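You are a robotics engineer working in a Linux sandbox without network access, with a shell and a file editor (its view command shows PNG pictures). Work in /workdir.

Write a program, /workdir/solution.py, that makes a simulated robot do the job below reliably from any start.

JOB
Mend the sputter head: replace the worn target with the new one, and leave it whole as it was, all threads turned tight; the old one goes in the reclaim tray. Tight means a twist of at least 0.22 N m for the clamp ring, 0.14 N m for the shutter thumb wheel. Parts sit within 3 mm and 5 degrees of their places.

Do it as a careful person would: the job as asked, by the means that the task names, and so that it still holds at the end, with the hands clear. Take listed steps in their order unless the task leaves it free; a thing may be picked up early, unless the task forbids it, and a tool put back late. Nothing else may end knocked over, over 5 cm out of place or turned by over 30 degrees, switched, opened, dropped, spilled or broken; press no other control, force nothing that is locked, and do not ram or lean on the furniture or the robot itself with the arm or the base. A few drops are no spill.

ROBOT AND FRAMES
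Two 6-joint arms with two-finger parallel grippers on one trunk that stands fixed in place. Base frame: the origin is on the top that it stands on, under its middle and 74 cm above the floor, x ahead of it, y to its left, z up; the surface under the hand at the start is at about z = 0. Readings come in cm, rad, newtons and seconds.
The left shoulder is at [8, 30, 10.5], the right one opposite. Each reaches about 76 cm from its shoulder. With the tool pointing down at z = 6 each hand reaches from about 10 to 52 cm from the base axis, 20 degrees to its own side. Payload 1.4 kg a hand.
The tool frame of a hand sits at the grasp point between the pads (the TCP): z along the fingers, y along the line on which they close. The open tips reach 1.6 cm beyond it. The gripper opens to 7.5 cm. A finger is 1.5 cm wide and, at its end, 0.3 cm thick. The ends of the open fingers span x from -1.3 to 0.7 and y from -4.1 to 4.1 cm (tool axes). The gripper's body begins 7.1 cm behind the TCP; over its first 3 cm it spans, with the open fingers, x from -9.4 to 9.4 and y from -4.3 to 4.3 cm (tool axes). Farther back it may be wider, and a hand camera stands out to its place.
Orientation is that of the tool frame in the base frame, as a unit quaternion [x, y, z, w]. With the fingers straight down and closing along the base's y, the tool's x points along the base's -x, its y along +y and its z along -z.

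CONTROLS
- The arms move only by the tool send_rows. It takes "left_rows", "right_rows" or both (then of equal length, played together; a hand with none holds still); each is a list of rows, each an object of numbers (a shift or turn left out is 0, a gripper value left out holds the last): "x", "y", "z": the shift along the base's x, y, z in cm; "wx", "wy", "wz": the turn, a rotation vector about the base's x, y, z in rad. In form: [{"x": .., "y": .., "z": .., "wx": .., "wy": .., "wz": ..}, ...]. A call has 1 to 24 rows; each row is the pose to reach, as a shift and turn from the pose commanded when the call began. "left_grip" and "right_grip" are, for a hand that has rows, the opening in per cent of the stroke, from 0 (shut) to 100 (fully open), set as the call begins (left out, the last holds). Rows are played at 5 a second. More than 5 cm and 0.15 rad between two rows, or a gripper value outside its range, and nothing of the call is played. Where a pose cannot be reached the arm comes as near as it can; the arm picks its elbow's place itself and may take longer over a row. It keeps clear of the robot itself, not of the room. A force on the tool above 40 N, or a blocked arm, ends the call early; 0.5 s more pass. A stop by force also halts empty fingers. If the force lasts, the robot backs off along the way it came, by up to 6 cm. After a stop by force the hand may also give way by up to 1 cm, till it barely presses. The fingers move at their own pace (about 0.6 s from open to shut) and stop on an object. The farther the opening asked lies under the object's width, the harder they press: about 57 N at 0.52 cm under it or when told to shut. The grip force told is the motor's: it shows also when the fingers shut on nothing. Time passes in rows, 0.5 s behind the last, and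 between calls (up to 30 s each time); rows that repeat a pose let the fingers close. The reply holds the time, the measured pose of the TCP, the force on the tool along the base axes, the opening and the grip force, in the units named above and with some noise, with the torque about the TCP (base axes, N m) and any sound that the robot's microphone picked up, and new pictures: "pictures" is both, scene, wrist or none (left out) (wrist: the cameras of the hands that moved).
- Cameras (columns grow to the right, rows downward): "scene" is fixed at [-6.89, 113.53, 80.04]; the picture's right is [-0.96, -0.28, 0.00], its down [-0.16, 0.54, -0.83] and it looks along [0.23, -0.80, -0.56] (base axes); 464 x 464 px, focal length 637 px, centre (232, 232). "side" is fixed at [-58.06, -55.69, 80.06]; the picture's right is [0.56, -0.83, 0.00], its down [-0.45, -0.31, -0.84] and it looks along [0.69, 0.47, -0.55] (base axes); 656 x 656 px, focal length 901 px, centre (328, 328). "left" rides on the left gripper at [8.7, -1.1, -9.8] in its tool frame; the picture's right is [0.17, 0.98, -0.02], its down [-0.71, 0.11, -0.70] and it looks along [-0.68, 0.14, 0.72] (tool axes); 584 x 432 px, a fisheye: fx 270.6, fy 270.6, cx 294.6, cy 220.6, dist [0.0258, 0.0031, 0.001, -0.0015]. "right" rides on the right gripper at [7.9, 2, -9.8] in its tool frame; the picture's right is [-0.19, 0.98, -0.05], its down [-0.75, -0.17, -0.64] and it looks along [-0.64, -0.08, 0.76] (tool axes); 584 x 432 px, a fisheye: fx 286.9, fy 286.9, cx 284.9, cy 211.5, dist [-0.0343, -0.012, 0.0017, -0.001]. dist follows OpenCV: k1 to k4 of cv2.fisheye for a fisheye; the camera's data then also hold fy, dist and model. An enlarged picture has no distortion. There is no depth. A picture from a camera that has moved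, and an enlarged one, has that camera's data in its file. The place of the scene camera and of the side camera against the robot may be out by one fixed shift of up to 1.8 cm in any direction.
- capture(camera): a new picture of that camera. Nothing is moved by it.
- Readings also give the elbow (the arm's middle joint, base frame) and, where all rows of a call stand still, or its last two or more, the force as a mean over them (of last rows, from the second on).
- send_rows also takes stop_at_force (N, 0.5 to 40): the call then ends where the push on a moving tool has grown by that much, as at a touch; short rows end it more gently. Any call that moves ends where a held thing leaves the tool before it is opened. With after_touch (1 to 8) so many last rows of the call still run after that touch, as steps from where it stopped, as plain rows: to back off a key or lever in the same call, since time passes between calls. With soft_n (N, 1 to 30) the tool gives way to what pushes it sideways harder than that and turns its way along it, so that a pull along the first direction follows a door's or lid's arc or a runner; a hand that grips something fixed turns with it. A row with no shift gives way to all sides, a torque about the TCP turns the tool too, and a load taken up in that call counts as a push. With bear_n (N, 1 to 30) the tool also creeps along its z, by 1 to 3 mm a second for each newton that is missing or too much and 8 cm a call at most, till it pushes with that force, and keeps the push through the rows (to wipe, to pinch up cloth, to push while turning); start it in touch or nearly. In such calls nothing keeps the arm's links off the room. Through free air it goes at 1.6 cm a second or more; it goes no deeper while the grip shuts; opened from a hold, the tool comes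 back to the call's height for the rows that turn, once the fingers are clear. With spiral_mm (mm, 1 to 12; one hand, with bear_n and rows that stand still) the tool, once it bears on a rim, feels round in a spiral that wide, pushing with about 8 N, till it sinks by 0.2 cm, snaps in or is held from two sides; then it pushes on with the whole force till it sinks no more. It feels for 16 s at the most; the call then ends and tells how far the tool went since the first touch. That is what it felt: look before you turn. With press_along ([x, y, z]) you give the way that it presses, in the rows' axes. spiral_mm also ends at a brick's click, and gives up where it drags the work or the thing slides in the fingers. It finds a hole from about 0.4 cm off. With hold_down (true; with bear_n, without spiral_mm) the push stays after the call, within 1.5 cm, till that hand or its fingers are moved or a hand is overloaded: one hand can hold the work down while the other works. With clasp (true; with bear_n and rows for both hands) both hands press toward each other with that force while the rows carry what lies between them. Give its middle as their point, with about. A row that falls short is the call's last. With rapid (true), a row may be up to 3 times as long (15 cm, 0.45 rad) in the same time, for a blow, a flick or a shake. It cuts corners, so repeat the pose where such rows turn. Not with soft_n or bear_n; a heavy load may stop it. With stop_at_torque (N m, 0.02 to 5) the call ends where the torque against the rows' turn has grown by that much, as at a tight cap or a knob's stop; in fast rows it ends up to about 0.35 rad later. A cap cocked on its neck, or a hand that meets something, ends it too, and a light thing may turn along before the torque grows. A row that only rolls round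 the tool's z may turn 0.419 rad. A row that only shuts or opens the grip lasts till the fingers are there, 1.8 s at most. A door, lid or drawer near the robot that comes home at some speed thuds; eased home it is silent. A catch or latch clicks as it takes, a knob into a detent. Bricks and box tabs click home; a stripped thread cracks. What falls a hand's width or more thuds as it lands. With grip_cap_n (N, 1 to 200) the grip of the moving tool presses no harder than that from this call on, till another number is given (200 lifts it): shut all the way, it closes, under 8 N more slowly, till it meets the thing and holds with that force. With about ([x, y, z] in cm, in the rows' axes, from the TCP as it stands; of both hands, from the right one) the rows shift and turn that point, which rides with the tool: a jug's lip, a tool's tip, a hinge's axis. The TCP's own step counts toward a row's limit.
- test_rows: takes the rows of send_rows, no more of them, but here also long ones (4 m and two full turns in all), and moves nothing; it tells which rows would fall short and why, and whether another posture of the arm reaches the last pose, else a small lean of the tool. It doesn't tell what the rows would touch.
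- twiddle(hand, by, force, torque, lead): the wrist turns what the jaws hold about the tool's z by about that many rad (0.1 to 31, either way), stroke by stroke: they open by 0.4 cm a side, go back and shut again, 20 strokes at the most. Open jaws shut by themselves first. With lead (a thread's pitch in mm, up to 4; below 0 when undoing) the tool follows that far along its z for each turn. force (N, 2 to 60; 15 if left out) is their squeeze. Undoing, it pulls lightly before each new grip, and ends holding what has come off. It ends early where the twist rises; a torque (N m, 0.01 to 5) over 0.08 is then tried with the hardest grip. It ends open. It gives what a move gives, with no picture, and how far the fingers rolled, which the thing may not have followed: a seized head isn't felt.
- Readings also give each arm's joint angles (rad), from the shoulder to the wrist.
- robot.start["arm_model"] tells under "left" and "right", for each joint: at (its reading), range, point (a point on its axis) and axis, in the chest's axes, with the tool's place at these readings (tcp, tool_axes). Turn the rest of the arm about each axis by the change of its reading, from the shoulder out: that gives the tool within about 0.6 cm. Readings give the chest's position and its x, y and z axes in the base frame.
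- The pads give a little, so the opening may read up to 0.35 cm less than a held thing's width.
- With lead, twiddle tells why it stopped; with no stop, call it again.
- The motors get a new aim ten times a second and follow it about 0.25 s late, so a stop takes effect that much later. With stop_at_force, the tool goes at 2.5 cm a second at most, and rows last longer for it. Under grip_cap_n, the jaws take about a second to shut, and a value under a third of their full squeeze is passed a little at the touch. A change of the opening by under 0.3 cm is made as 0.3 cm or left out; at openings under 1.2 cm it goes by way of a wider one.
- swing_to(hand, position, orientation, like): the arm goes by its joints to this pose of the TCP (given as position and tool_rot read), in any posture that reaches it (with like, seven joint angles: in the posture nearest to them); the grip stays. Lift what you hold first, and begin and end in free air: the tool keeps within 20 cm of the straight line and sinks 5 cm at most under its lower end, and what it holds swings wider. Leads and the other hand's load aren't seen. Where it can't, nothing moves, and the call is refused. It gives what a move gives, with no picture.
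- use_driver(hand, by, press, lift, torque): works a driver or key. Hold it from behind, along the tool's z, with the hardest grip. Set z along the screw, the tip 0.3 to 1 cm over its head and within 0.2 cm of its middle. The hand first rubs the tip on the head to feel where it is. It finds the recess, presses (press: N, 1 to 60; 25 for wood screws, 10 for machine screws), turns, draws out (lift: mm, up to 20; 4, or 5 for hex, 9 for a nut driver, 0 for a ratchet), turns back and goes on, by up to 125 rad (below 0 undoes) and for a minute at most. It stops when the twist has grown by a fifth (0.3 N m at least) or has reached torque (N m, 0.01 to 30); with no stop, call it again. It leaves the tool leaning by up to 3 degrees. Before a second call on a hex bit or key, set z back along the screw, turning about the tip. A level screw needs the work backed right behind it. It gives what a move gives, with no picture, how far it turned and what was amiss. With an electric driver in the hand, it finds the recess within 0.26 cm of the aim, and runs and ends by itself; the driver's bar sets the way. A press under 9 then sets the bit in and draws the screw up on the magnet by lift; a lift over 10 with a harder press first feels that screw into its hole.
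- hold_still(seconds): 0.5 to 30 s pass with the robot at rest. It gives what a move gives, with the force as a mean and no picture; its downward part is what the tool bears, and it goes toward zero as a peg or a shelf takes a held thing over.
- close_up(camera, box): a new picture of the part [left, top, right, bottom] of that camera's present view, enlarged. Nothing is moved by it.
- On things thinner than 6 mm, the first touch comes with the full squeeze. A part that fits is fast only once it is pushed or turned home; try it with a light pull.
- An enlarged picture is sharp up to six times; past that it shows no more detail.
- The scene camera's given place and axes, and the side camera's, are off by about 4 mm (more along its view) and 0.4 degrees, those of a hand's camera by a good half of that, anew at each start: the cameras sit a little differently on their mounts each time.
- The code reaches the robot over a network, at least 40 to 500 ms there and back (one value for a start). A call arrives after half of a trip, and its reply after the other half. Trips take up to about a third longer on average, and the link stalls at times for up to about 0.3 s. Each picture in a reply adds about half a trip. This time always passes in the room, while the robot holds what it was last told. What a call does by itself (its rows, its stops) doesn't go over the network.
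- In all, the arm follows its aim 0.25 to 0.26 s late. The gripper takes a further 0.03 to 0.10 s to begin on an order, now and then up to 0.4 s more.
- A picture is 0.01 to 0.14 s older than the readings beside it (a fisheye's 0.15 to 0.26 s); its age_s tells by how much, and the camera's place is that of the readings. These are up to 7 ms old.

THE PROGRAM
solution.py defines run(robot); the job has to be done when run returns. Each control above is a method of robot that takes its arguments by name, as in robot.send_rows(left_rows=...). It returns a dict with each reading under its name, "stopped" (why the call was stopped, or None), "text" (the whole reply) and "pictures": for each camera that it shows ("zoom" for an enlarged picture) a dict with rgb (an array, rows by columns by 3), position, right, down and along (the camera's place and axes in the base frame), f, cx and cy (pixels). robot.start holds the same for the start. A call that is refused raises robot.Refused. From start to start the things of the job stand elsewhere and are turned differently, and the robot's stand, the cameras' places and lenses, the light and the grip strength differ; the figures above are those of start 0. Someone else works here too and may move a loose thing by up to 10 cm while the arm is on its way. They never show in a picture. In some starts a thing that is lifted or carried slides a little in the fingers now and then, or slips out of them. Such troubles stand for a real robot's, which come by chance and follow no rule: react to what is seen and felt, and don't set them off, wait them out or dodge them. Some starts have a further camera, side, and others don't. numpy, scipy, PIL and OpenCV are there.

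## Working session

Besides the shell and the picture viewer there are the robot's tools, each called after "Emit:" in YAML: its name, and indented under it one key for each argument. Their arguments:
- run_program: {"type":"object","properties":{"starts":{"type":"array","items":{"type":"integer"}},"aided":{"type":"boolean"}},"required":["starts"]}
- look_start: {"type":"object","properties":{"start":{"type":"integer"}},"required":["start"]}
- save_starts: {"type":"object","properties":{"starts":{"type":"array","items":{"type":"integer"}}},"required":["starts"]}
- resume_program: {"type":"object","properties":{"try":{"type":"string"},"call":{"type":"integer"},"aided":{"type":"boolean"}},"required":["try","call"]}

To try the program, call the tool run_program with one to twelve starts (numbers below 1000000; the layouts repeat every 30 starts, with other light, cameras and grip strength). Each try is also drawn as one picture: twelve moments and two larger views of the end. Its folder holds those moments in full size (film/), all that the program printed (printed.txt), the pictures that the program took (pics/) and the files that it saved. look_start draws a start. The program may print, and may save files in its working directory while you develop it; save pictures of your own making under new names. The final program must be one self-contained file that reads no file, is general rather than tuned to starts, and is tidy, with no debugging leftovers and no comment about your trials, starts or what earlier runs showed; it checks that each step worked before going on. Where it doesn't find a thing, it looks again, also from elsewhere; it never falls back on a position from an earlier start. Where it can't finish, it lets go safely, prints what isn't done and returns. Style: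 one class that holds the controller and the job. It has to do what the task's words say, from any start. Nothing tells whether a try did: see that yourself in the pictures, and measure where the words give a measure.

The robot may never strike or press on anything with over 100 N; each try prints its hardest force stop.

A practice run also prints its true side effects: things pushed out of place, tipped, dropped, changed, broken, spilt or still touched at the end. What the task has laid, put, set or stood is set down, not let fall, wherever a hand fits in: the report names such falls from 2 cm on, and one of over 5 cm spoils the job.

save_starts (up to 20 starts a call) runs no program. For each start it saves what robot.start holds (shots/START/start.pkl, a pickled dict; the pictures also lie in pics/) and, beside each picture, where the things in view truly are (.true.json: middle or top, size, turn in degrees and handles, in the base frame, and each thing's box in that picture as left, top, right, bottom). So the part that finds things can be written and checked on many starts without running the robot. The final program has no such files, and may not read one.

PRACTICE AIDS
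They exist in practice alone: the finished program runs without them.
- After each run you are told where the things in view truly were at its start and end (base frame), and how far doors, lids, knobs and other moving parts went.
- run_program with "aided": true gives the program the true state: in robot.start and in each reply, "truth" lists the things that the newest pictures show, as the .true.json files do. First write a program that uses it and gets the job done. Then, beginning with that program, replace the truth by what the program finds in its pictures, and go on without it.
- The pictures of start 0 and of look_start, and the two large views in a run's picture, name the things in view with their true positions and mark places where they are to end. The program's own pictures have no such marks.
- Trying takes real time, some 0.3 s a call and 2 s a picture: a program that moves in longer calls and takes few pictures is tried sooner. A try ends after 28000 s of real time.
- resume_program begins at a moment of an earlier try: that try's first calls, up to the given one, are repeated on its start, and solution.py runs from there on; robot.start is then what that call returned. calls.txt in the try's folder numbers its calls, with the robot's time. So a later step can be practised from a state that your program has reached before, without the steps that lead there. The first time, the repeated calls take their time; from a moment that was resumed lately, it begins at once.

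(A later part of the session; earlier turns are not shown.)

```bash
cd /workdir && wc -l src/*.py dev/*.py && cat src/00_head.py src/10_model.py src/20_class.py
```

```text
    76 src/00_head.py
    68 src/10_model.py
   144 src/20_class.py
   263 src/30_vision.py
    92 src/40_measure.py
   147 src/45_plan.py
   119 src/50_motion.py
   293 src/60_steps.py
    11 src/70_find.py
    60 src/80_job.py
    27 dev/a1.py
    27 dev/ba.py
    35 dev/ba2.py
    38 dev/ctl.py
    15 dev/ed.py
  1273 dev/job.py
    45 dev/kin.py
    16 dev/mont.py
    22 dev/t1.py
     8 dev/t2.py
    31 dev/t3.py
    35 dev/t4.py
    29 dev/t5.py
    15 dev/t6.py
    24 dev/t7.py
     8 dev/t8.py
    49 dev/t9.py
   179 dev/vis.py
   188 dev/wrap.py
  3337 total
"""Replace the worn target of the sputter head and build the head up again.

Lengths are in cm and poses are 4 x 4 matrices in the base frame. The arms' readings are
some degrees off, so the hand cameras keep measuring the head's outline and a Kalman filter
learns the joints' offsets, the cameras' mounts and the head's place and size from that.
"""
from types import SimpleNamespace as Record

import cv2
import numpy as np
from scipy.spatial import ConvexHull
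from scipy.spatial.transform import Rotation


def rot(vector):
    return Rotation.from_rotvec(vector).as_matrix()


def frame(place=(0, 0, 0), turn=(0, 0, 0)):
    """A pose from a place and a rotation vector or matrix."""
    pose = np.eye(4)
    pose[:3, :3] = turn if np.ndim(turn) == 2 else rot(turn)
    pose[:3, 3] = place
    return pose


def apply(pose, points):
    return np.asarray(points, float) @ pose[:3, :3].T + pose[:3, 3]


def nudged(pose, step):
    """The pose shifted by step[:3] and turned about its own origin by step[3:]."""
    return frame(pose[:3, 3] + step[:3], rot(step[3:]) @ pose[:3, :3])


def between(start, end):
    """The step that nudges start to end."""
    turn = Rotation.from_matrix(end[:3, :3] @ start[:3, :3].T).as_rotvec()
    return np.r_[end[:3, 3] - start[:3, 3], turn]


def raised(pose, height):
    return frame((0, 0, height)) @ pose


def swung(pose, point, turn):
    """The pose turned about a point by a rotation vector."""
    return frame(point, turn) @ frame(-np.asarray(point, float)) @ pose


def heading(pose):
    return np.arctan2(pose[1, 0], pose[0, 0])


def tilt(pose):
    return np.arccos(np.clip(pose[2, 2], -1, 1))


def wrapped(angle):
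    return (angle + np.pi) % (2 * np.pi) - np.pi


def tube(radius, low, high, edges="", bore=0.0, x=0.0, y=0.0):
    """An upright ring. Edges that show: t top, b bottom, s sides, i the bore's top."""
    return Record(kind="tube", x=x, y=y, radius=radius, bore=bore, low=low, high=high, edges=edges)


def block(length, width, low, high, edges="", x=0.0):
    """A box along x. Edges that show: t and b lengthwise, e across the top, s upright."""
    return Record(kind="block", x=x, y=0.0, length=length, width=width, low=low, high=high,
                  edges=edges)


inv = np.linalg.inv
norm = np.linalg.norm

# The head and its parts, for a flange 15 cm across. The post stands on the head's x axis.
POST_X = 6.125
POST_TOP = 12.49
BODY = [
    tube(7.476, 0, 1.135, "ts"), tube(7.33, 1.135, 1.25),
    *[tube(0.41, 1.25, 1.52, "tb", x=6.74 * np.cos(a), y=6.74 * np.sin(a))
      for a in np.radians([60, 120, 180])],
    tube(0.64, 1.25, 8.52, "ts", x=POST_X), block(0.76, 0.76, 8.52, 9.8, "s", x=POST_X),
    tube(0.31, 9.8, 12.3, "s", x=POST_X), tube(0.197, 12.3, POST_TOP, "t", x=POST_X),
    tube(2.492, 1.25, 2.0, "ts"), tube(1.854, 2.065, 4.69, "bs"),
    tube(1.825, 4.69, 5.05, "tsi", 1.714),
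]
# Each part: its solids from its own foot up; the (x, z) of that foot on the head; the width that
# the fingers meet; and, above its foot, where the fingertips end and where it comes clear.
PARTS = {
    "thumb wheel": Record(
        shape=[tube(0.9, 0, 0.46, "", 0.33), tube(1.383, 0.46, 1.32, "tbs", 0.33),
               tube(1.27, 1.32, 1.39, "i", 0.33)],
        seat=(POST_X, 10.99), width=2.7, tips=0.3, clear=1.5),
    "friction collar": Record(
        shape=[tube(1.185, 0, 0.9, "tbs", 0.36)],
        seat=(POST_X, 10.07), width=2.3, tips=0.15, clear=2.42),
    "shutter": Record(
        shape=[tube(1.033, 0, 1.54, "tbs", 0.45), block(2.7, 1.375, 0, 0.26, "tb", x=-2.38),
               tube(2.565, 0, 0.265, "tb", x=-POST_X)],
        seat=(POST_X, 8.525), width=2.03, tips=0.55, clear=3.97),
    "shield": Record(
        shape=[tube(2.813, 0, 5.65, "tbs", 1.49), tube(2.37, 5.725, 6.56, "tsi", 1.49)],
        seat=(0, 1.39), width=5.6, tips=3.9, clear=4.9),
    "clamp ring": Record(
        shape=[tube(2.312, 0, 1.93, "bs", 1.9), tube(2.205, 1.74, 2.045, "ti", 1.418)],
        seat=(0, 4.227), width=4.55, tips=0.6, clear=1.75),
    "worn target": Record(
        shape=[tube(1.625, 0.04, 1.23, "tbs"), tube(1.175, 1.23, 1.28, "t"),
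               tube(0.59, 1.23, 1.28, "t")],
        seat=(0, 4.7), width=3.22, tips=0.72, clear=0.37),
    "new target": Record(
        shape=[tube(1.625, 0.04, 1.23, "tbs"), tube(1.5, 1.23, 1.28)],
        seat=(0, 4.7), width=3.22, tips=0.72, clear=0.37),
}
SHUTTER_DROOP = 0.0275
CARRY_GRIP = 30
# Each thread: its turns; the grip (N) to run it; and the torque reading (N m) at which it is
# tight, which lies above the twist asked for by as much as the joints' friction can add.
THREADS = {"clamp ring": Record(turns=2.0, grip=18, tight=0.22 + 0.19),
           "thumb wheel": Record(turns=3.0, grip=28, tight=0.14 + 0.17)}
PITCH, THREAD_DEPTH = 0.1, 0.4

# The arms: sizes of the links and the joints' ranges, counted from the square posture.
HANDS = ("left", "right")
SHOULDER = {"left": np.array([6.0, 30.0, 10.5]), "right": np.array([6.0, -30.0, 10.5])}
SHOULDER_OUT, UPPER_ARM, FOREARM, WRIST_DROP = 2.0, 26.4, (24.5, 6.0), 7.4
WRIST_IN_TOOL = np.array([-4.4, 0.0, -16.63])
JOINT_LOW = np.array([-2.5, -1.5, -1.15, -3.0, -1.4, -2.02])
JOINT_HIGH = np.array([2.5, 2.0, 1.4, -0.05, 1.4, 2.02])
DOWN = np.diag([-1.0, 1.0, -1.0])
OPEN = 7.5
TIP = 1.6
# Cuts through a finger: tool z, rear and front x, inner and outer face from the pad.
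FINGER = [(TIP, -0.6, 0.45, 0.0, 0.25), (-1.2, -2.9, 0.65, 0.05, 0.65), (-6.3, -8.5, 1.0, 0.3, 2.5)]

LEANS = (0.2, 0.3, 0.1, 0.45, 0.0, 0.6)

# The map of the table: its corner (x, y), its cell, its size in cells, and how high things lie.
MAP_CORNER, MAP_CELL, MAP_SIZE = np.array([-6.0, -70.0]), 0.4, (190, 350)
CLUTTER_HEIGHT = 4.5


class SputterHeadJob:
    """Controls both arms and does the repair. A step that can't be done raises RuntimeError."""

    def __init__(self, robot):
        self.robot = robot
        self.reply = robot.start
        self.arms = {}
        for index, hand in enumerate(HANDS):
            read = self.read_pose(hand)
            camera = self.view_of(robot.start["pictures"][hand]).pose
            self.arms[hand] = Record(
                read=read, aim=read, mount=inv(read) @ camera, slack=0.0, held=None, hold=None,
                gap=robot.start[hand + "_finger_gap"], first=5 + 18 * index, looks=0, felt=False)
        # Head (x, y, z, yaw, size), then for each arm: joint offsets, camera mount, local drift.
        self.drift = np.array([0.06] * 3 + [0.0025] * 3)
        arm = np.r_[0.04, 0.012, 0.012, 0.02, 0.06, 0.05, [0.25] * 3, [0.003] * 3, self.drift]
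        self.state = np.r_[0, 0, 0, 0, 1.0, np.zeros(36)]
        self.doubt = np.diag(np.r_[1.5, 1.5, 0.7, 0.1, 0.04, arm, arm] ** 2)
        self.mounted = ["worn target", "clamp ring", "shield", "shutter", "friction collar",
                        "thumb wheel"]
        self.lying = {}
        self.hand = None
        self.tray = None
        self.free = None

    @staticmethod
    def require(condition, trouble):
        if not condition:
            raise RuntimeError(trouble)

    # ---------------------------------------------------------------- kinematics

    @staticmethod
    def forward(hand, joints):
        pose = frame(SHOULDER[hand], (0, 0, joints[0]))
        pose = pose @ frame((SHOULDER_OUT, 0, 0), (0, joints[1], 0))
        pose = pose @ frame((0, 0, UPPER_ARM), (0, joints[2], 0))
        pose = pose @ frame((FOREARM[0], 0, FOREARM[1]), (0, joints[3], 0))
        pose = pose @ frame((0, 0, -WRIST_DROP), (joints[4], 0, 0))
        return pose @ frame(turn=rot((0, 0, joints[5])) @ DOWN) @ frame(-WRIST_IN_TOOL)

    @staticmethod
    def inverse(hand, pose):
        wrist = apply(pose, WRIST_IN_TOOL) - SHOULDER[hand]
        base = np.arctan2(wrist[1], wrist[0])
        hand_turn = Rotation.from_matrix(rot((0, 0, -base)) @ pose[:3, :3] @ DOWN)
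        pitch, side, roll = hand_turn.as_euler("YXZ")
        out = norm(wrist[:2]) + WRIST_DROP * np.sin(pitch) - SHOULDER_OUT
        up = wrist[2] + WRIST_DROP * np.cos(pitch)
        fore = norm(FOREARM)
        cosine = (out ** 2 + up ** 2 - UPPER_ARM ** 2 - fore ** 2) / (2 * UPPER_ARM * fore)
        bend = np.arccos(np.clip(cosine, -1, 1))
        shoulder = np.arctan2(out, up) - np.arctan2(fore * np.sin(bend),
                                                    UPPER_ARM + fore * np.cos(bend))
        elbow = bend - np.arctan2(*FOREARM)
        return np.array([base, shoulder, elbow, pitch - shoulder - elbow, side, roll])

    def offsets(self, hand, state=None):
        """What the joints truly stand at beyond their readings."""
        arm = self.arms[hand]
        state = self.state if state is None else state
        return state[arm.first:arm.first + 6] + [arm.slack, 0, 0, 0, 0, 0]

    def tool(self, hand, state=None):
        """Where the tool truly is."""
        arm = self.arms[hand]
        state = self.state if state is None else state
        pose = self.forward(hand, self.inverse(hand, arm.read) + self.offsets(hand, state))
        return nudged(pose, state[arm.first + 12:arm.first + 18])

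    def camera(self, hand, state=None):
        """Where the hand's camera truly is."""
        arm = self.arms[hand]
        state = self.state if state is None else state
        return self.tool(hand, state) @ nudged(arm.mount, state[arm.first + 6:arm.first + 12])

    def joints_for(self, hand, pose):
        """The joint readings at which the tool truly has this pose."""
        first = self.arms[hand].first
        drift = self.state[first + 12:first + 18]
        return self.inverse(hand, nudged(pose, -drift)) - self.offsets(hand)

    def reading_for(self, hand, pose):
        return self.forward(hand, self.joints_for(hand, pose))

    def reserve(self, hand, pose):
        """How far the joint nearest to its end is from it; below zero the pose is out of reach."""
        joints = self.joints_for(hand, pose)
        return min((joints - JOINT_LOW).min(), (JOINT_HIGH - joints).min())

    def eased(self, hand, pose):
        """The pose, leaning outward as much as the wrist needs to get there."""
        out = pose[:2, 3] - SHOULDER[hand][:2]
        axis = np.array([out[1], -out[0], 0]) / norm(out)
        for _ in range(60):
            joints = self.joints_for(hand, pose)
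            excess = max(joints[3] - JOINT_HIGH[3], JOINT_LOW[2] - joints[2])
            if excess <= 0:
                break
            pose = swung(pose, pose[:3, 3], axis * np.clip(0.6 * excess, 0.002, 0.03))
        return pose

    @staticmethod
    def hand_pose(tips, yaw, lean):
        """The tool pose with the fingertips at tips and the camera on the side of yaw."""
        turn = rot((0, 0, yaw + np.pi)) @ rot((0, -lean, 0)) @ DOWN
        return frame(tips, turn) @ frame((0, 0, -TIP))

    # ---------------------------------------------------------------- the head

    def head(self, state=None):
        state = self.state if state is None else state
        return frame(state[:3], (0, 0, state[3]))

    @property
    def size(self):
        return self.state[4]

    def seat(self, name):
        """The pose of a part in its place on the head."""
        x, z = PARTS[name].seat
        return self.head() @ frame((x * self.size, 0, z * self.size))

    def head_shape(self):
        """The solids of the head with the parts that are on it now."""
        shape = list(BODY)
        for name in self.mounted:
            x, z = PARTS[name].seat
            for solid in PARTS[name].shape:
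                lift = z + (SHUTTER_DROOP * solid.x if name == "shutter" else 0)
                shape.append(Record(**{**vars(solid), "x": solid.x + x, "low": solid.low + lift,
                                       "high": solid.high + lift}))
        return shape

    @staticmethod
    def finger_shape(gap):
        shape = []
        for side in (-1, 1):
            cuts = [[(x, side * (gap / 2 + face), z) for x in (rear, front) for face in faces]
                    for z, rear, front, *faces in FINGER]
            shape += [Record(kind="hull", planes=ConvexHull(low + high).equations)
                      for low, high in zip(cuts, cuts[1:])]
        return shape
```

```bash
cd /workdir && cat src/30_vision.py src/40_measure.py
```

```text
    # ---------------------------------------------------------------- pictures

    @staticmethod
    def view_of(picture):
        axes = np.array([picture["right"], picture["down"], picture["along"]], float).T
        return Record(
            pose=frame(picture["position"], Rotation.from_matrix(axes).as_matrix()),
            f=picture["f"], centre=np.array([picture["cx"], picture["cy"]]) - 0.5,
            dist=picture.get("dist") if picture.get("model") == "fisheye" else None,
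            image=cv2.GaussianBlur(np.asarray(picture["rgb"], np.float32), (0, 0), 0.7),
            covers=[], fields={})

    @staticmethod
    def bent(view, angle):
        """The fisheye's stretch at this angle from its axis."""
        return np.polyval(np.r_[view.dist[::-1], 1], np.minimum(angle ** 2, 2.5))

    def project(self, view, points):
        local = (np.asarray(points, float) - view.pose[:3, 3]) @ view.pose[:3, :3]
        if view.dist is None:
            return view.centre + view.f * local[..., :2] / np.maximum(local[..., 2:], 1e-3)
        off = norm(local[..., :2], axis=-1, keepdims=True) + 1e-9
        angle = np.arctan2(off, local[..., 2:])
        return view.centre + view.f * local[..., :2] / off * angle * self.bent(view, angle)

    def on_level(self, view, pixels, height):
        """Where the rays through these pixels meet a level plane."""
        flat = (np.asarray(pixels, float) - view.centre) / view.f
        off = norm(flat, axis=-1, keepdims=True) + 1e-9
        angle = np.arctan(off)
        if view.dist is not None:
            for _ in range(8):
                angle = off / self.bent(view, angle)
        rays = np.concatenate([flat / off * np.sin(angle), np.cos(angle)], -1) @ view.pose[:3, :3].T
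        eye = view.pose[:3, 3]
        return eye + rays * (height - eye[2]) / np.minimum(rays[..., 2:], -1e-3)

    @staticmethod
    def inside(view, pixels, margin=3):
        rows, columns = view.image.shape[:2]
        return ((pixels > margin) & (pixels < np.array([columns, rows]) - 1 - margin)).all(-1)

    @staticmethod
    def sample(image, pixels):
        grid = np.asarray(pixels, np.float32).reshape(-1, pixels.shape[-2], 2)
        values = cv2.remap(image, grid, None, cv2.INTER_LINEAR, borderMode=cv2.BORDER_REPLICATE)
        return values.reshape(pixels.shape[:-1] + image.shape[2:])

    def lens(self, camera):
        """The camera's plain view as it stands now, without a new picture."""
        view = self.view_of(self.robot.start["pictures"][camera])
        if camera in HANDS:
            view.pose = self.camera(camera)
        return view

    def picture(self, camera, points=None):
        """A new picture, enlarged to these points if there are any in view."""
        box = None if points is None else self.box_round(self.lens(camera), points)
        if box is None:
            view = self.view_of(self.robot.capture(camera=camera)["pictures"][camera])
        else:
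            view = self.view_of(self.robot.close_up(camera=camera, box=box)["pictures"]["zoom"])
        if camera in HANDS:
            self.take_reading(camera, view.pose @ inv(self.arms[camera].mount))
            self.settle_view(camera, view)
        return view

    def box_round(self, view, points):
        """The smallest box whose straightened enlargement still shows the points."""
        rows, columns = view.image.shape[:2]
        pixels = self.project(view, points)
        if not self.inside(view, pixels).any():
            return None
        pixels = np.clip(pixels, 0, [columns - 1, rows - 1])
        low, high = pixels.min(0), pixels.max(0)
        if view.dist is not None:
            inset = (high - low) * min(0.07, 0.06 * (max(high - low) / view.f) ** 2)
            low, high = low + inset, high - inset
        return None if min(high - low) < 12 else [int(round(v)) for v in np.r_[low, high]]

    def settle_view(self, hand, view):
        view.pose = self.camera(hand)
        view.covers = [(self.finger_shape(self.arms[hand].gap), self.tool(hand), 1.0)]

    # ---------------------------------------------------------------- fitting outlines

    @staticmethod
    def outline(shape, eye):
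        """Points on a shape's edges as seen from eye, and the edges' directions there."""
        points, ways = [], []

        def ring(solid, radius, z):
            angles = np.linspace(0, 2 * np.pi, int(44 * np.sqrt(radius)), endpoint=False)
            cos, sin = np.cos(angles), np.sin(angles)
            points.append(np.c_[solid.x + radius * cos, solid.y + radius * sin, z + 0 * cos])
            ways.append(np.c_[-sin, cos, 0 * cos])

        def line(start, end):
            way = np.subtract(end, start)
            count = max(2, int(norm(way) / 0.2))
            points.append(start + np.outer((np.arange(count) + 0.5) / count, way))
            ways.append(np.tile(way / norm(way), (count, 1)))

        for solid in shape:
            levels = [z for z, mark in ((solid.high, "t"), (solid.low, "b")) if mark in solid.edges]
            corners = []
            if solid.kind == "tube":
                for z in levels:
                    ring(solid, solid.radius, z)
                if "i" in solid.edges:
                    ring(solid, solid.bore, solid.high)
                dx, dy = eye[0] - solid.x, eye[1] - solid.y
                if np.hypot(dx, dy) > 1.05 * solid.radius:
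                    half = np.arccos(solid.radius / np.hypot(dx, dy))
                    corners = [(solid.x + solid.radius * np.cos(a), solid.y + solid.radius * np.sin(a))
                               for a in np.arctan2(dy, dx) + np.array([-half, half])]
            else:
                xs = (solid.x - solid.length / 2, solid.x + solid.length / 2)
                ys = (-solid.width / 2, solid.width / 2)
                corners = [(x, y) for x in xs for y in ys]
                for y, z in [(y, z) for y in ys for z in levels]:
                    line((xs[0], y, z), (xs[1], y, z))
                for x in xs if "e" in solid.edges else ():
                    line((x, ys[0], solid.high), (x, ys[1], solid.high))
            for x, y in corners if "s" in solid.edges else ():
                line((x, y, solid.low), (x, y, solid.high))
        return np.concatenate(points), np.concatenate(ways)

    @staticmethod
    def hidden(shape, points, eye, grow):
        """Which points lie behind the shape, grown by so much, as seen from eye."""
        ray = eye - points
        ray = np.where(np.abs(ray) < 1e-9, 1e-9, ray)
        behind = np.zeros(len(points), bool)
        for solid in shape:
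            if solid.kind == "hull":
                slope = ray @ solid.planes[:, :3].T + 1e-12
                cut = (grow - points @ solid.planes[:, :3].T - solid.planes[:, 3]) / slope
                behind |= np.where(slope < 0, cut, 0).max(1) < np.where(slope > 0, cut, 1).min(1)
                continue
            half = (solid.length / 2, solid.width / 2) if solid.kind == "block" else (1e3, 1e3)
            low = np.array([solid.x - half[0], -half[1], solid.low]) - grow
            high = np.array([solid.x + half[0], half[1], solid.high]) + grow
            cuts = np.array([low - points, high - points]) / ray
            enter, leave = np.maximum(cuts.min(0).max(1), 0), np.minimum(cuts.max(0).min(1), 1)
            crossing = enter < leave
            if solid.kind == "tube":
                off, run = points[:, :2] - (solid.x, solid.y), ray[:, :2]
                nearest = np.clip(-(off * run).sum(1) / (run * run).sum(1), enter, leave)
                near, first, last = [norm(off + run * t[:, None], axis=1)
                                     for t in (nearest, enter, leave)]
                crossing &= (near < solid.radius + grow) & (np.maximum(first, last) > solid.bore - grow)
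            behind |= crossing
        return behind

    def in_sight(self, view, shape, pose, size, points):
        """Which of these points of a shape the view shows."""
        eye = view.pose[:3, 3]
        seen = ~self.hidden(shape, points, apply(inv(pose), eye) / size, -0.012)
        world = apply(pose, points * size)
        for cover, place, scale in view.covers:
            back = inv(place)
            seen &= ~self.hidden(cover, apply(back, world) / scale, apply(back, eye) / scale, 0.06)
        return seen & self.inside(view, self.project(view, world))

    def edges(self, view, shape, pose, size):
        points, ways = self.outline(shape, apply(inv(pose), view.pose[:3, 3]) / size)
        seen = self.in_sight(view, shape, pose, size, points)
        return points[seen] * size, ways[seen]

    def across(self, view, pose, points, ways):
        """Edge points in the picture, the edges' normals, and how a nudge moves them along those."""
        world = apply(pose, points)
        pixels = self.project(view, world)
        along = self.project(view, apply(pose, points + 0.01 * ways)) - pixels
        normals = along[:, ::-1] * (1, -1) / (norm(along, axis=1, keepdims=True) + 1e-12)
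        slope = np.stack([((self.project(view, world + 1e-3 * axis) - pixels) * normals).sum(1)
                          for axis in np.eye(3)], 1) * 1e3
        return pixels, normals, np.c_[slope, np.cross(world - pose[:3, 3], slope)]

    def nearest_edges(self, view, pixels, normals, reach):
        """How far along each normal the picture has an edge, and how much it counts (0 to 1)."""
        steps = np.arange(-int(2 * reach) - 2, int(2 * reach) + 3.0)
        lines = pixels[:, None] + normals[:, None] * steps[:, None]
        along = normals[:, None, ::-1] * (1, -1)
        profile = sum(self.sample(view.image, lines + along * off) for off in (-1.5, 0, 1.5)) / 3
        change = norm(np.diff(profile, axis=1), axis=2)
        before, here, after = change[:, :-2], change[:, 1:-1], change[:, 2:]
        peak = 0.5 * (after - before) / np.maximum(2 * here - before - after, 1e-6)
        where = steps[1:-2] + 0.5 + np.clip(peak, -0.5, 0.5)
        strength = here ** 2 / (here ** 2 + 25) * (here / (here + 15) + 0.5) / 1.5
        weight = (here >= before) * (here > after) * strength * np.exp(-0.5 * (where / reach) ** 2)
        best = np.arange(len(pixels)), weight.argmax(1)
        return where[best], weight[best]

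    def refine(self, view, shape, size, pose, guess, trust):
        """Draw a shape onto the edges near it. Gives its pose, score and certainty."""
        for turn, reach in enumerate((4, 3, 2, 1.5, 1.2, 1.2, 1.2)):
            if turn % 3 == 0:
                points, ways = self.edges(view, shape, pose, size)
            if len(points) < 12:
                return Record(pose=pose, score=0.0, certainty=np.zeros((6, 6)))
            pixels, normals, slope = self.across(view, pose, points, ways)
            off, weight = self.nearest_edges(view, pixels, normals, reach)
            step, pull = np.zeros(6), trust @ between(pose, guess)
            for _ in range(3):
                share = weight / (1 + ((off - slope @ step) / (0.6 * reach)) ** 2) / reach ** 2
                certainty = slope.T @ (slope * share[:, None])
                step = np.linalg.solve(certainty + trust, slope.T @ (share * off) + pull)
            pose = nudged(pose, step)
        return Record(pose=pose, score=weight.mean(), certainty=certainty)

    @staticmethod
    def edge_field(view, blur):
        """The picture's edge directions as doubled angles, smeared over so many pixels."""
        if blur not in view.fields:
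            image = cv2.GaussianBlur(view.image, (0, 0), 0.8)
            dx, dy = cv2.Sobel(image, -1, 1, 0) / 8, cv2.Sobel(image, -1, 0, 1) / 8
            field = np.dstack([(dx * dx - dy * dy).sum(2), 2 * (dx * dy).sum(2)])
            field /= (dx * dx + dy * dy).sum(2, keepdims=True) + 30
            view.fields[blur] = cv2.GaussianBlur(field, (0, 0), blur)
        return view.fields[blur]

    def fit(self, view, shape, guess, doubt, size=None):
        """Find a shape near a guess; doubt is the covariance of the nudge, or its six spreads."""
        size = size or self.size
        doubt = np.diag(np.square(doubt)) if np.ndim(doubt) == 1 else doubt
        trust, root = inv(doubt), np.linalg.cholesky(doubt)
        chance = np.random.default_rng(0)
        points, ways = self.edges(view, shape, guess, size)
        if len(points) < 12:
            return Record(pose=guess, score=0.0, certainty=np.zeros((6, 6)))
        some = chance.permutation(len(points))[:160]
        _, normals, slope = self.across(view, guess, points[some], ways[some])
        metric = root.T @ slope.T @ slope @ root / len(some)
        wanted = np.c_[normals[:, 0] ** 2 - normals[:, 1] ** 2, 2 * normals.prod(1)]
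        spokes = points[some] @ guess[:3, :3].T

        def best_of(tries, blur, count):
            steps = tries @ root.T
            world = spokes @ rot(steps[:, 3:]).transpose(0, 2, 1) + guess[:3, 3] + steps[:, None, :3]
            found = self.sample(self.edge_field(view, blur), self.project(view, world))
            merit = (found * wanted).sum(2).mean(1) * np.exp(-0.01 * (tries ** 2).sum(1))
            kept = []
            while len(kept) < count and merit.max() > -np.inf:
                kept.append(tries[merit.argmax()])
                apart = tries - kept[-1]
                merit[((apart @ metric) * apart).sum(1) < (1.5 * blur) ** 2] = -np.inf
            return np.array(kept)

        tries = np.r_[np.zeros((1, 6)), 1.2 * chance.normal(size=(1500, 6))]
        for blur in (16, 8, 4, 2):
            if blur == 2 or np.sqrt(np.trace(metric)) > 2 * blur:
                seeds = best_of(tries, blur, 20)
                scatter = np.linalg.cholesky(inv(4 * metric / blur ** 2 + 3 * np.eye(6)))
                young = np.repeat(seeds, 40, 0)
                tries = np.r_[seeds, young + chance.normal(size=young.shape) @ scatter.T]
        fits = [self.refine(view, shape, size, nudged(guess, root @ seed), guess, trust)
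                for seed in np.r_[np.zeros((1, 6)), best_of(tries, 2, 6)]]
        steps = [between(guess, fit.pose) for fit in fits]
        merits = [fit.score * np.exp(-0.005 * step @ trust @ step) for fit, step in zip(fits, steps)]
        return fits[int(np.argmax(merits))]

    # ---------------------------------------------------------------- measuring

    def hull_points(self, shape, pose, margin):
        """Points round a shape, to frame it in a picture."""
        angles = np.linspace(0, 2 * np.pi, 16, endpoint=False)
        rings = [np.c_[solid.x + (solid.radius + margin) * np.cos(angles),
                       solid.y + (solid.radius + margin) * np.sin(angles), z + 0 * angles]
                 for solid in shape if solid.kind == "tube" for z in (solid.low, solid.high)]
        return apply(pose, np.concatenate(rings) * self.size)

    def slopes(self, hand, misfit, state):
        """A misfit at this state, and how it changes with the head's and this arm's unknowns."""
        value = misfit(state)
        slope = np.zeros((len(value), len(state)))
        first = self.arms[hand].first
        for index in [*range(5), *range(first, first + 18)]:
            slope[:, index] = (misfit(state + 1e-5 * np.eye(len(state))[index]) - value) / 1e-5
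        return value, slope

    def learn(self, hand, misfit, noise):
        """The filter's update: move the unknowns so that the misfit goes toward zero."""
        state = self.state
        for _ in range(3):
            value, slope = self.slopes(hand, misfit, state)
            gain = self.doubt @ slope.T @ inv(slope @ self.doubt @ slope.T + noise)
            state = self.state - gain @ (value + slope @ (self.state - state))
        keep = np.eye(len(state)) - gain @ slope
        self.state, self.doubt = state, keep @ self.doubt @ keep.T + gain @ noise @ gain.T

    def look_at_head(self, hand):
        """Measure the hand against the head, which may have been shifted. Tells if it was seen."""
        arm, shape = self.arms[hand], self.head_shape()
        view = self.picture(hand, self.hull_points(BODY, self.head(), 0.8 if arm.looks else 3.5))
        view.covers += self.parts_about()
        seen, eye, size = self.head(), view.pose, self.size

        def misfit(state):
            relative = inv(self.camera(hand, state)) @ self.head(state)
            relative[:3, 3] *= size / state[4]
            return between(seen, eye @ relative)

        slope = self.slopes(hand, misfit, self.state)[1]
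        shifted = np.diag(np.r_[1, 1, 0, 0.04, np.zeros(len(self.state) - 4)])
        least = np.diag(np.square([0.15] * 3 + [0.012] * 3))
        fit = self.fit(view, shape, seen, slope @ self.doubt @ slope.T + least)
        if fit.score < 0.48:
            wider = self.fit(view, shape, seen, slope @ (self.doubt + shifted) @ slope.T + least)
            fit = wider if wider.score > fit.score + 0.02 else fit
        if fit.score < 0.33:
            return False
        floor = np.diag(np.square([0.01, 0.01, 0.02, 0.001, 0.001, 0.001]))
        noise = 2 * inv(fit.certainty + 0.01 * np.eye(6)) + floor
        step, seen = between(seen, fit.pose), fit.pose
        surprise = step @ inv(slope @ self.doubt @ slope.T + noise) @ step
        self.doubt += shifted * (0.2 if surprise > 25 else 0.0003)
        self.learn(hand, misfit, noise)
        arm.looks += 1
        return True

    def watch_head(self, hand):
        self.require(self.look_at_head(hand), "the head isn't where it was")

    def load(self, hand):
        """The pose of the part in the hand."""
        return self.tool(hand) @ self.arms[hand].hold

    def parts_about(self, but=None):
        """The parts on the table and in the hands, as things that may hide others."""
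        held = {arm.held: self.load(hand) for hand, arm in self.arms.items() if arm.held}
        return [(PARTS[name].shape, pose, self.size)
                for name, pose in {**self.lying, **held}.items() if name != but]

    def look_at_part(self, hand, name, guess, doubt, margin=1.0):
        """Measure a part near a guess. Gives its pose, or None if it isn't there."""
        shape = PARTS[name].shape
        view = self.picture(hand, self.hull_points(shape, guess, margin))
        view.covers += self.parts_about(but=name) + [(BODY, self.head(), self.size)]
        fit = self.fit(view, shape, guess, doubt)
        return fit.pose if fit.score > 0.34 else None

    def look_at_load(self, hand):
        """Measure how the part sits in the fingers."""
        arm = self.arms[hand]
        axes = np.kron(np.eye(2), self.tool(hand)[:3, :3])
        for spread in (1, 3):
            doubt = np.diag(np.square(spread * np.array([0.2, 0.06, 0.2, 0.015, 0.07, 0.04])))
            pose = self.look_at_part(hand, arm.held, self.load(hand), axes @ doubt @ axes.T,
                                     0.4 + 0.5 * spread)
            if pose is not None:
                arm.hold = inv(self.tool(hand)) @ pose
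                break
```

```bash
cd /workdir && cat src/45_plan.py src/50_motion.py
```

```text
    # ---------------------------------------------------------------- planning

    def hand_points(self, hand, gap):
        """Points on the fingers, the gripper's body and the camera, in the tool frame."""
        cuts, points = np.array(FINGER), []
        for z in np.linspace(TIP, cuts[-1, 0], 11):
            rear, front, inner, outer = [np.interp(-z, -cuts[:, 0], side) for side in cuts.T[1:]]
            points += [(x, side * (gap / 2 + face), z) for side in (-1, 1)
                       for x in np.linspace(rear, front, int((front - rear) / 0.7) + 2)
                       for face in (inner, (inner + outer) / 2, outer)]
        points += [(x, y, -7.1) for x in np.linspace(-9.6, 1.8, 15)
                   for y in np.linspace(-1, 1, 15) * max(4.3, gap / 2 + 2.3)]
        lens = self.arms[hand].mount[:3, 3]
        points += [(x, lens[1] + y, lens[2] - 0.4) for x in np.arange(0, lens[0], 0.7)
                   for y in (-0.5, 0.5)]
        points += [lens + (x, y, z) for x in (-1, 0, 1, 2.7) for y in (-1.4, 0, 1.4)
                   for z in (-2, 0.9)]
        return np.array(points)

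    @staticmethod
    def base_of(hand):
        x, y, _ = SHOULDER[hand]
        return np.array([(x, y, 5, 16), (x, y - 6.5, 5, 2), (x, y + 6.5, 5, 2)])

    def obstacles(self, hand, but=None):
        """Upright cylinders (x, y, radius, top) round what is known, but those on one axis."""
        found = [(0, 0, 6.5, 10), (-1, 0, 4, 60)]
        for other, (x, y, _) in SHOULDER.items():
            found += list(self.base_of(other))
            if other != hand:
                found += [(x, y, 7, 45), (*self.rest_pose(other)[:2, 3], 12, 45)]
        things = [(PARTS[name].shape, pose) for name, pose in self.lying.items()]
        for shape, pose in things + [(self.head_shape(), self.head())]:
            for solid in shape:
                if solid.kind == "tube":
                    x, y, top = apply(pose, np.array([solid.x, solid.y, solid.high]) * self.size)
                    found.append((x, y, max(0.55, solid.radius * self.size), top))
        found = np.array(found, float)
        return found if but is None else found[norm(found[:, :2] - but[:2], axis=1) > 0.9]

    @staticmethod
    def clearance(points, obstacles):
        aside = np.hypot(points[:, :1] - obstacles[:, 0], points[:, 1:2] - obstacles[:, 1])
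        return np.maximum(aside - obstacles[:, 2], points[:, 2:] - obstacles[:, 3]).min()

    def judge(self, hand, place, gap, rise):
        """A function that rates a tool pose for work at a place, with room to rise from it.

        Below zero the pose won't do; one is the best."""
        points, obstacles = self.hand_points(hand, gap), self.obstacles(hand, but=place)
        base = self.base_of(hand) + (0, 0, 0.8, 0.8)
        floor = min(self.state[2], place[2]) - 0.25

        def merit(pose):
            reach = min(self.reserve(hand, raised(pose, height)) for height in (0, rise))
            if reach < 0:
                return reach
            world = apply(pose, points)
            room = min(self.clearance(world, obstacles), 5 * (world[:, 2].min() - floor),
                       self.clearance(apply(self.reading_for(hand, pose), points), base))
            return min(reach / 0.2, room / 0.8, 1)

        return merit

    def best_of(self, hand, poses, merit):
        """The pose that is safest and least twisted, and its merit."""
        merits = np.array([merit(pose) for pose in poses])
        strain = np.array([0.06 * abs(self.inverse(hand, pose)[5]) + 0.5 * abs(pose[2, 0] + 0.2)
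                           for pose in poses])
        best = np.argmax(merits - strain + (merits > 0))
        return poses[best], merits[best]

    def opening(self, name):
        """How wide the fingers open round a part."""
        return min(OPEN, PARTS[name].width * self.size + 1.1)

    def grip_pose(self, name, pose, yaw, lean):
        return pose @ self.hand_pose((0, 0, PARTS[name].tips * self.size), yaw, lean)

    def plan_grip(self, hand, name, source, goal):
        """A grip on the part at source with which it can also be brought to goal, and its merit."""
        rise = PARTS[name].clear * self.size + 0.5
        yaws = np.linspace(0, 2 * np.pi, 36, endpoint=False)
        here = self.judge(hand, source[:3, 3], self.opening(name), rise)
        there = self.judge(hand, goal[:3, 3], self.opening(name), rise)
        plans = []
        for lean in LEANS:
            poses = [self.grip_pose(name, source, yaw, lean) for yaw in yaws]
            if name == "shutter":
                carry = goal @ inv(source)
                plans.append(self.best_of(hand, poses, lambda p: min(here(p), there(carry @ p))))
            else:
                pose, merit = self.best_of(hand, poses, here)
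                ends = [there(self.grip_pose(name, goal, yaw, lean)) for yaw in yaws]
                plans.append((pose, min(merit, max(ends))))
            if plans[-1][1] > 0.6:
                break
        return max(plans, key=lambda plan: plan[1])

    def plan_turn(self, hand, place, rise):
        """The place for the held part, turned about its axis as suits the hand if it is round."""
        arm = self.arms[hand]
        turns = [0] if arm.held == "shutter" else np.linspace(0, 2 * np.pi, 72, endpoint=False)
        poses = [place @ frame(turn=(0, 0, turn)) @ inv(arm.hold) for turn in turns]
        pose, merit = self.best_of(hand, poses,
                                   self.judge(hand, place[:3, 3], self.opening(arm.held), rise))
        self.require(merit > -0.1, f"the {arm.held} can't be brought to its place in this grip")
        return pose @ arm.hold

    def plan_strokes(self, hand, name):
        """The longest turn that the hand can make round a threaded part: lean and end yaws."""
        place = self.seat(name)[:3, 3]
        merit = self.judge(hand, place, self.opening(name), 1.4)
        yaws = np.arctan2(*(SHOULDER[hand] - place)[1::-1]) + np.arange(-1.8, 1.81, 0.06)
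        plans = [Record(lean=0.0, low=0.0, high=0.0)]
        for lean in LEANS[:4]:
            good = [merit(self.grip_pose(name, frame(place), yaw, lean)) > 0.12 for yaw in yaws]
            ends = np.flatnonzero(np.diff(np.r_[0, good, 0])).reshape(-1, 2)
            plans += [Record(lean=lean, low=yaws[first], high=yaws[last - 1]) for first, last in ends]
        return max(plans, key=lambda plan: plan.high - plan.low - abs(plan.lean - 0.2))

    def free_room(self, points):
        """How far these points are from the nearest thing or edge on the table."""
        return self.sample(self.free, (np.asarray(points)[:, 1::-1] - MAP_CORNER[::-1]) / MAP_CELL)

    def plan_parking(self, hand):
        """A place for the held part on a free, handy patch of the table."""
        arm = self.arms[hand]
        outline = self.hull_points(PARTS[arm.held].shape, np.eye(4), 0)
        spots = np.mgrid[8:46:2.0, -56:57:2.0, :1].reshape(3, -1).T + (0, 0, self.state[2])
        out = norm(spots[:, :2] - SHOULDER[hand][:2], axis=1)
        room = self.free_room(spots)
        cost = (np.maximum(abs(out - 25), 4) + 0.4 * norm(spots - self.state[:3], axis=1)
                - np.minimum(room, 7))
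        obstacles = self.obstacles(hand) + (0, 0, 0, 100)
        for margin in (3.5, 2.0):
            for spot in spots[np.argsort(cost)][room[np.argsort(cost)] > margin + 1]:
                ahead = np.arctan2(*(SHOULDER[hand] - spot)[1::-1]) - heading(inv(arm.hold))
                for roll in (0, 0.6, -0.6, 1.2, -1.2):
                    place = frame(spot, (0, 0, ahead + roll))
                    foot = apply(place, outline)
                    if min(self.free_room(foot).min(), self.clearance(foot, obstacles)) > margin:
                        pose = place @ inv(arm.hold)
                        if self.judge(hand, spot, self.opening(arm.held), 4)(raised(pose, 0.3)) > 0.9:
                            return place
        raise RuntimeError(f"there is no free place for the {arm.held}")

    # ---------------------------------------------------------------- moving

    def read_pose(self, hand):
        turn = Rotation.from_quat(self.reply[hand + "_tool_rot"]).as_matrix()
        return frame(self.reply[hand + "_position"], turn)

    def take_reading(self, hand, read):
        """Follow a new reading: the base joint's slack trails it, and the local drift fades."""
        arm = self.arms[hand]
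        change = self.inverse(hand, read) - self.inverse(hand, arm.read)
        arm.read = read
        arm.slack = np.clip(arm.slack - change[0], -0.0022, 0.0022)
        kept = np.exp(-0.02 - np.sqrt(norm(change)))
        drift = np.arange(arm.first + 12, arm.first + 18)
        self.state[drift] *= kept
        self.doubt[drift] *= kept
        self.doubt[:, drift] *= kept
        self.doubt[drift, drift] += (1 - kept ** 2) * self.drift ** 2

    @staticmethod
    def line(start, end, pace, turn=0.12):
        """Poses from start to end in steps of at most pace cm and turn rad."""
        step = between(start, end)
        count = int(max(1, np.ceil(norm(step[:3]) / pace), np.ceil(norm(step[3:]) / turn)))
        return [nudged(start, step * (i + 1) / count) for i in range(count)]

    def play(self, hand, poses, gap=None, **options):
        """Lead the tool through these true poses, a row each. Tells whether all were played."""
        arm = self.arms[hand]
        aims = [arm.aim]
        for pose in poses:
            aims += self.line(aims[-1], self.reading_for(hand, pose), 4.5,
                              0.42 if options.get("rapid") else 0.145)
        aims = aims[1:]
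        if gap is not None:
            options[hand + "_grip"] = float(np.clip(100 * gap / OPEN, 0, 100))
        while aims:
            steps = [between(arm.aim, aim) for aim in aims[:24]]
            count = next((i for i, step in enumerate(steps) if norm(step[3:]) > 2.9), len(steps))
            options[hand + "_rows"] = [dict(zip(("x", "y", "z", "wx", "wy", "wz"), map(float, step)))
                                       for step in steps[:count]]
            self.reply = self.robot.send_rows(**options)
            self.take_reading(hand, self.read_pose(hand))
            arm.gap = self.reply[hand + "_finger_gap"]
            stop = self.reply["stopped"]
            if "out of reach" in self.reply["text"]:
                stop = f"the {hand} arm fell short"
            arm.aim, aims = (arm.read, []) if stop else (aims[count - 1], aims[count:])
            self.require(not stop or "torque" in stop, stop)
            self.require(not arm.held or self.grips(hand, arm.held), f"the {arm.held} slipped out")
        return not stop

    def aimed(self, hand):
        """The true pose that the hand was last sent to."""
        arm = self.arms[hand]
        pose = self.forward(hand, self.inverse(hand, arm.aim) + self.offsets(hand))
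        return nudged(pose, self.state[arm.first + 12:arm.first + 18])

    def move(self, hand, pose, pace=1.0, **options):
        """Go straight to a pose, at pace cm a row."""
        way = self.line(self.aimed(hand), self.eased(hand, pose), pace)
        self.play(hand, [self.eased(hand, step) for step in way], **options)

    def settle(self, hand, pose, within=0.05, tries=5):
        """Bring the tool to a pose near by, making up for what its soft joints fall short."""
        for _ in range(tries):
            error = between(self.tool(hand), pose)
            if norm(error * (1, 1, 0.5, 2, 2, 2)) < within:
                break
            self.play(hand, self.line(self.aimed(hand), nudged(self.aimed(hand), error), 0.5))

    def set_fingers(self, hand, gap, force=200):
        """Open the fingers to gap, or shut them (gap 0) with this force, and wait for them."""
        self.play(hand, [self.aimed(hand)] * (5 if gap == 0 else 3), gap, grip_cap_n=force)

    def sweep(self, hand, start, end):
        """Poses along the line between two, kept off the arm's own base and within its roll."""
        base = SHOULDER[hand]
        ends = []
        for pose in (start, end):
            out = pose[:3, 3] - base
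            turn = rot((0, 0, -np.arctan2(out[1], out[0]))) @ pose[:3, :3] @ DOWN
            ends.append(np.r_[out, Rotation.from_matrix(turn).as_euler("YXZ"), min(18, norm(out[:2]))])
        change = ends[1] - ends[0]
        poses = []
        for point in np.linspace(*ends, int(max(norm(change[:3]) / 2.5, norm(change[3:6]) / 0.13)) + 2):
            point[:2] *= max(1, point[6] / norm(point[:2]))
            turn = Rotation.from_euler("YXZ", point[3:6]).as_matrix() @ DOWN
            poses.append(frame(base + point[:3], rot((0, 0, np.arctan2(point[1], point[0]))) @ turn))
        return poses

    def travel(self, hand, goal, gap=None):
        """Go up, across above whatever is in the way, and down to a pose."""
        arm, start = self.arms[hand], self.aimed(hand)
        points = self.hand_points(hand, max(arm.gap, gap or 0))
        if arm.held:
            points = np.r_[points, self.hull_points(PARTS[arm.held].shape, arm.hold, 0),
                           self.hull_points(PARTS[arm.held].shape, arm.hold, -1)]
        obstacles = np.r_[self.obstacles(hand), [(0, 0, 1e3, self.state[2] + CLUTTER_HEIGHT)]]
        for level in np.arange(max(start[2, 3], goal[2, 3]), 30):
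            ends = [raised(pose, level - pose[2, 3]) for pose in (start, goal)]
            across = [self.eased(hand, pose) for pose in self.sweep(hand, *ends)]
            world = [apply(pose, points) for pose in across]
            if min(step[:, 2].min() for step in world) > self.state[2] + POST_TOP * self.size + 1.2:
                break
            if all(self.clearance(step, obstacles) > 1.2 for step in world):
                break
        way = self.line(start, ends[0], 1.5) + across + self.line(ends[1], goal, 1.5)
        self.play(hand, [self.eased(hand, pose) for pose in way], gap)

    def high_pose(self, hand, bearing, distance, roll=0.0, height=18.5):
        """A pose above all things, at a bearing and distance from the shoulder."""
        tips = SHOULDER[hand][:2] + distance * np.array([np.cos(bearing), np.sin(bearing)])
        return self.hand_pose((*tips, height), bearing + np.pi + roll, 0.2)

    def rest_pose(self, hand):
        """Where a hand waits, out of the other one's way."""
        return self.high_pose(hand, 0.35 * np.sign(SHOULDER[hand][1]), 19)
```

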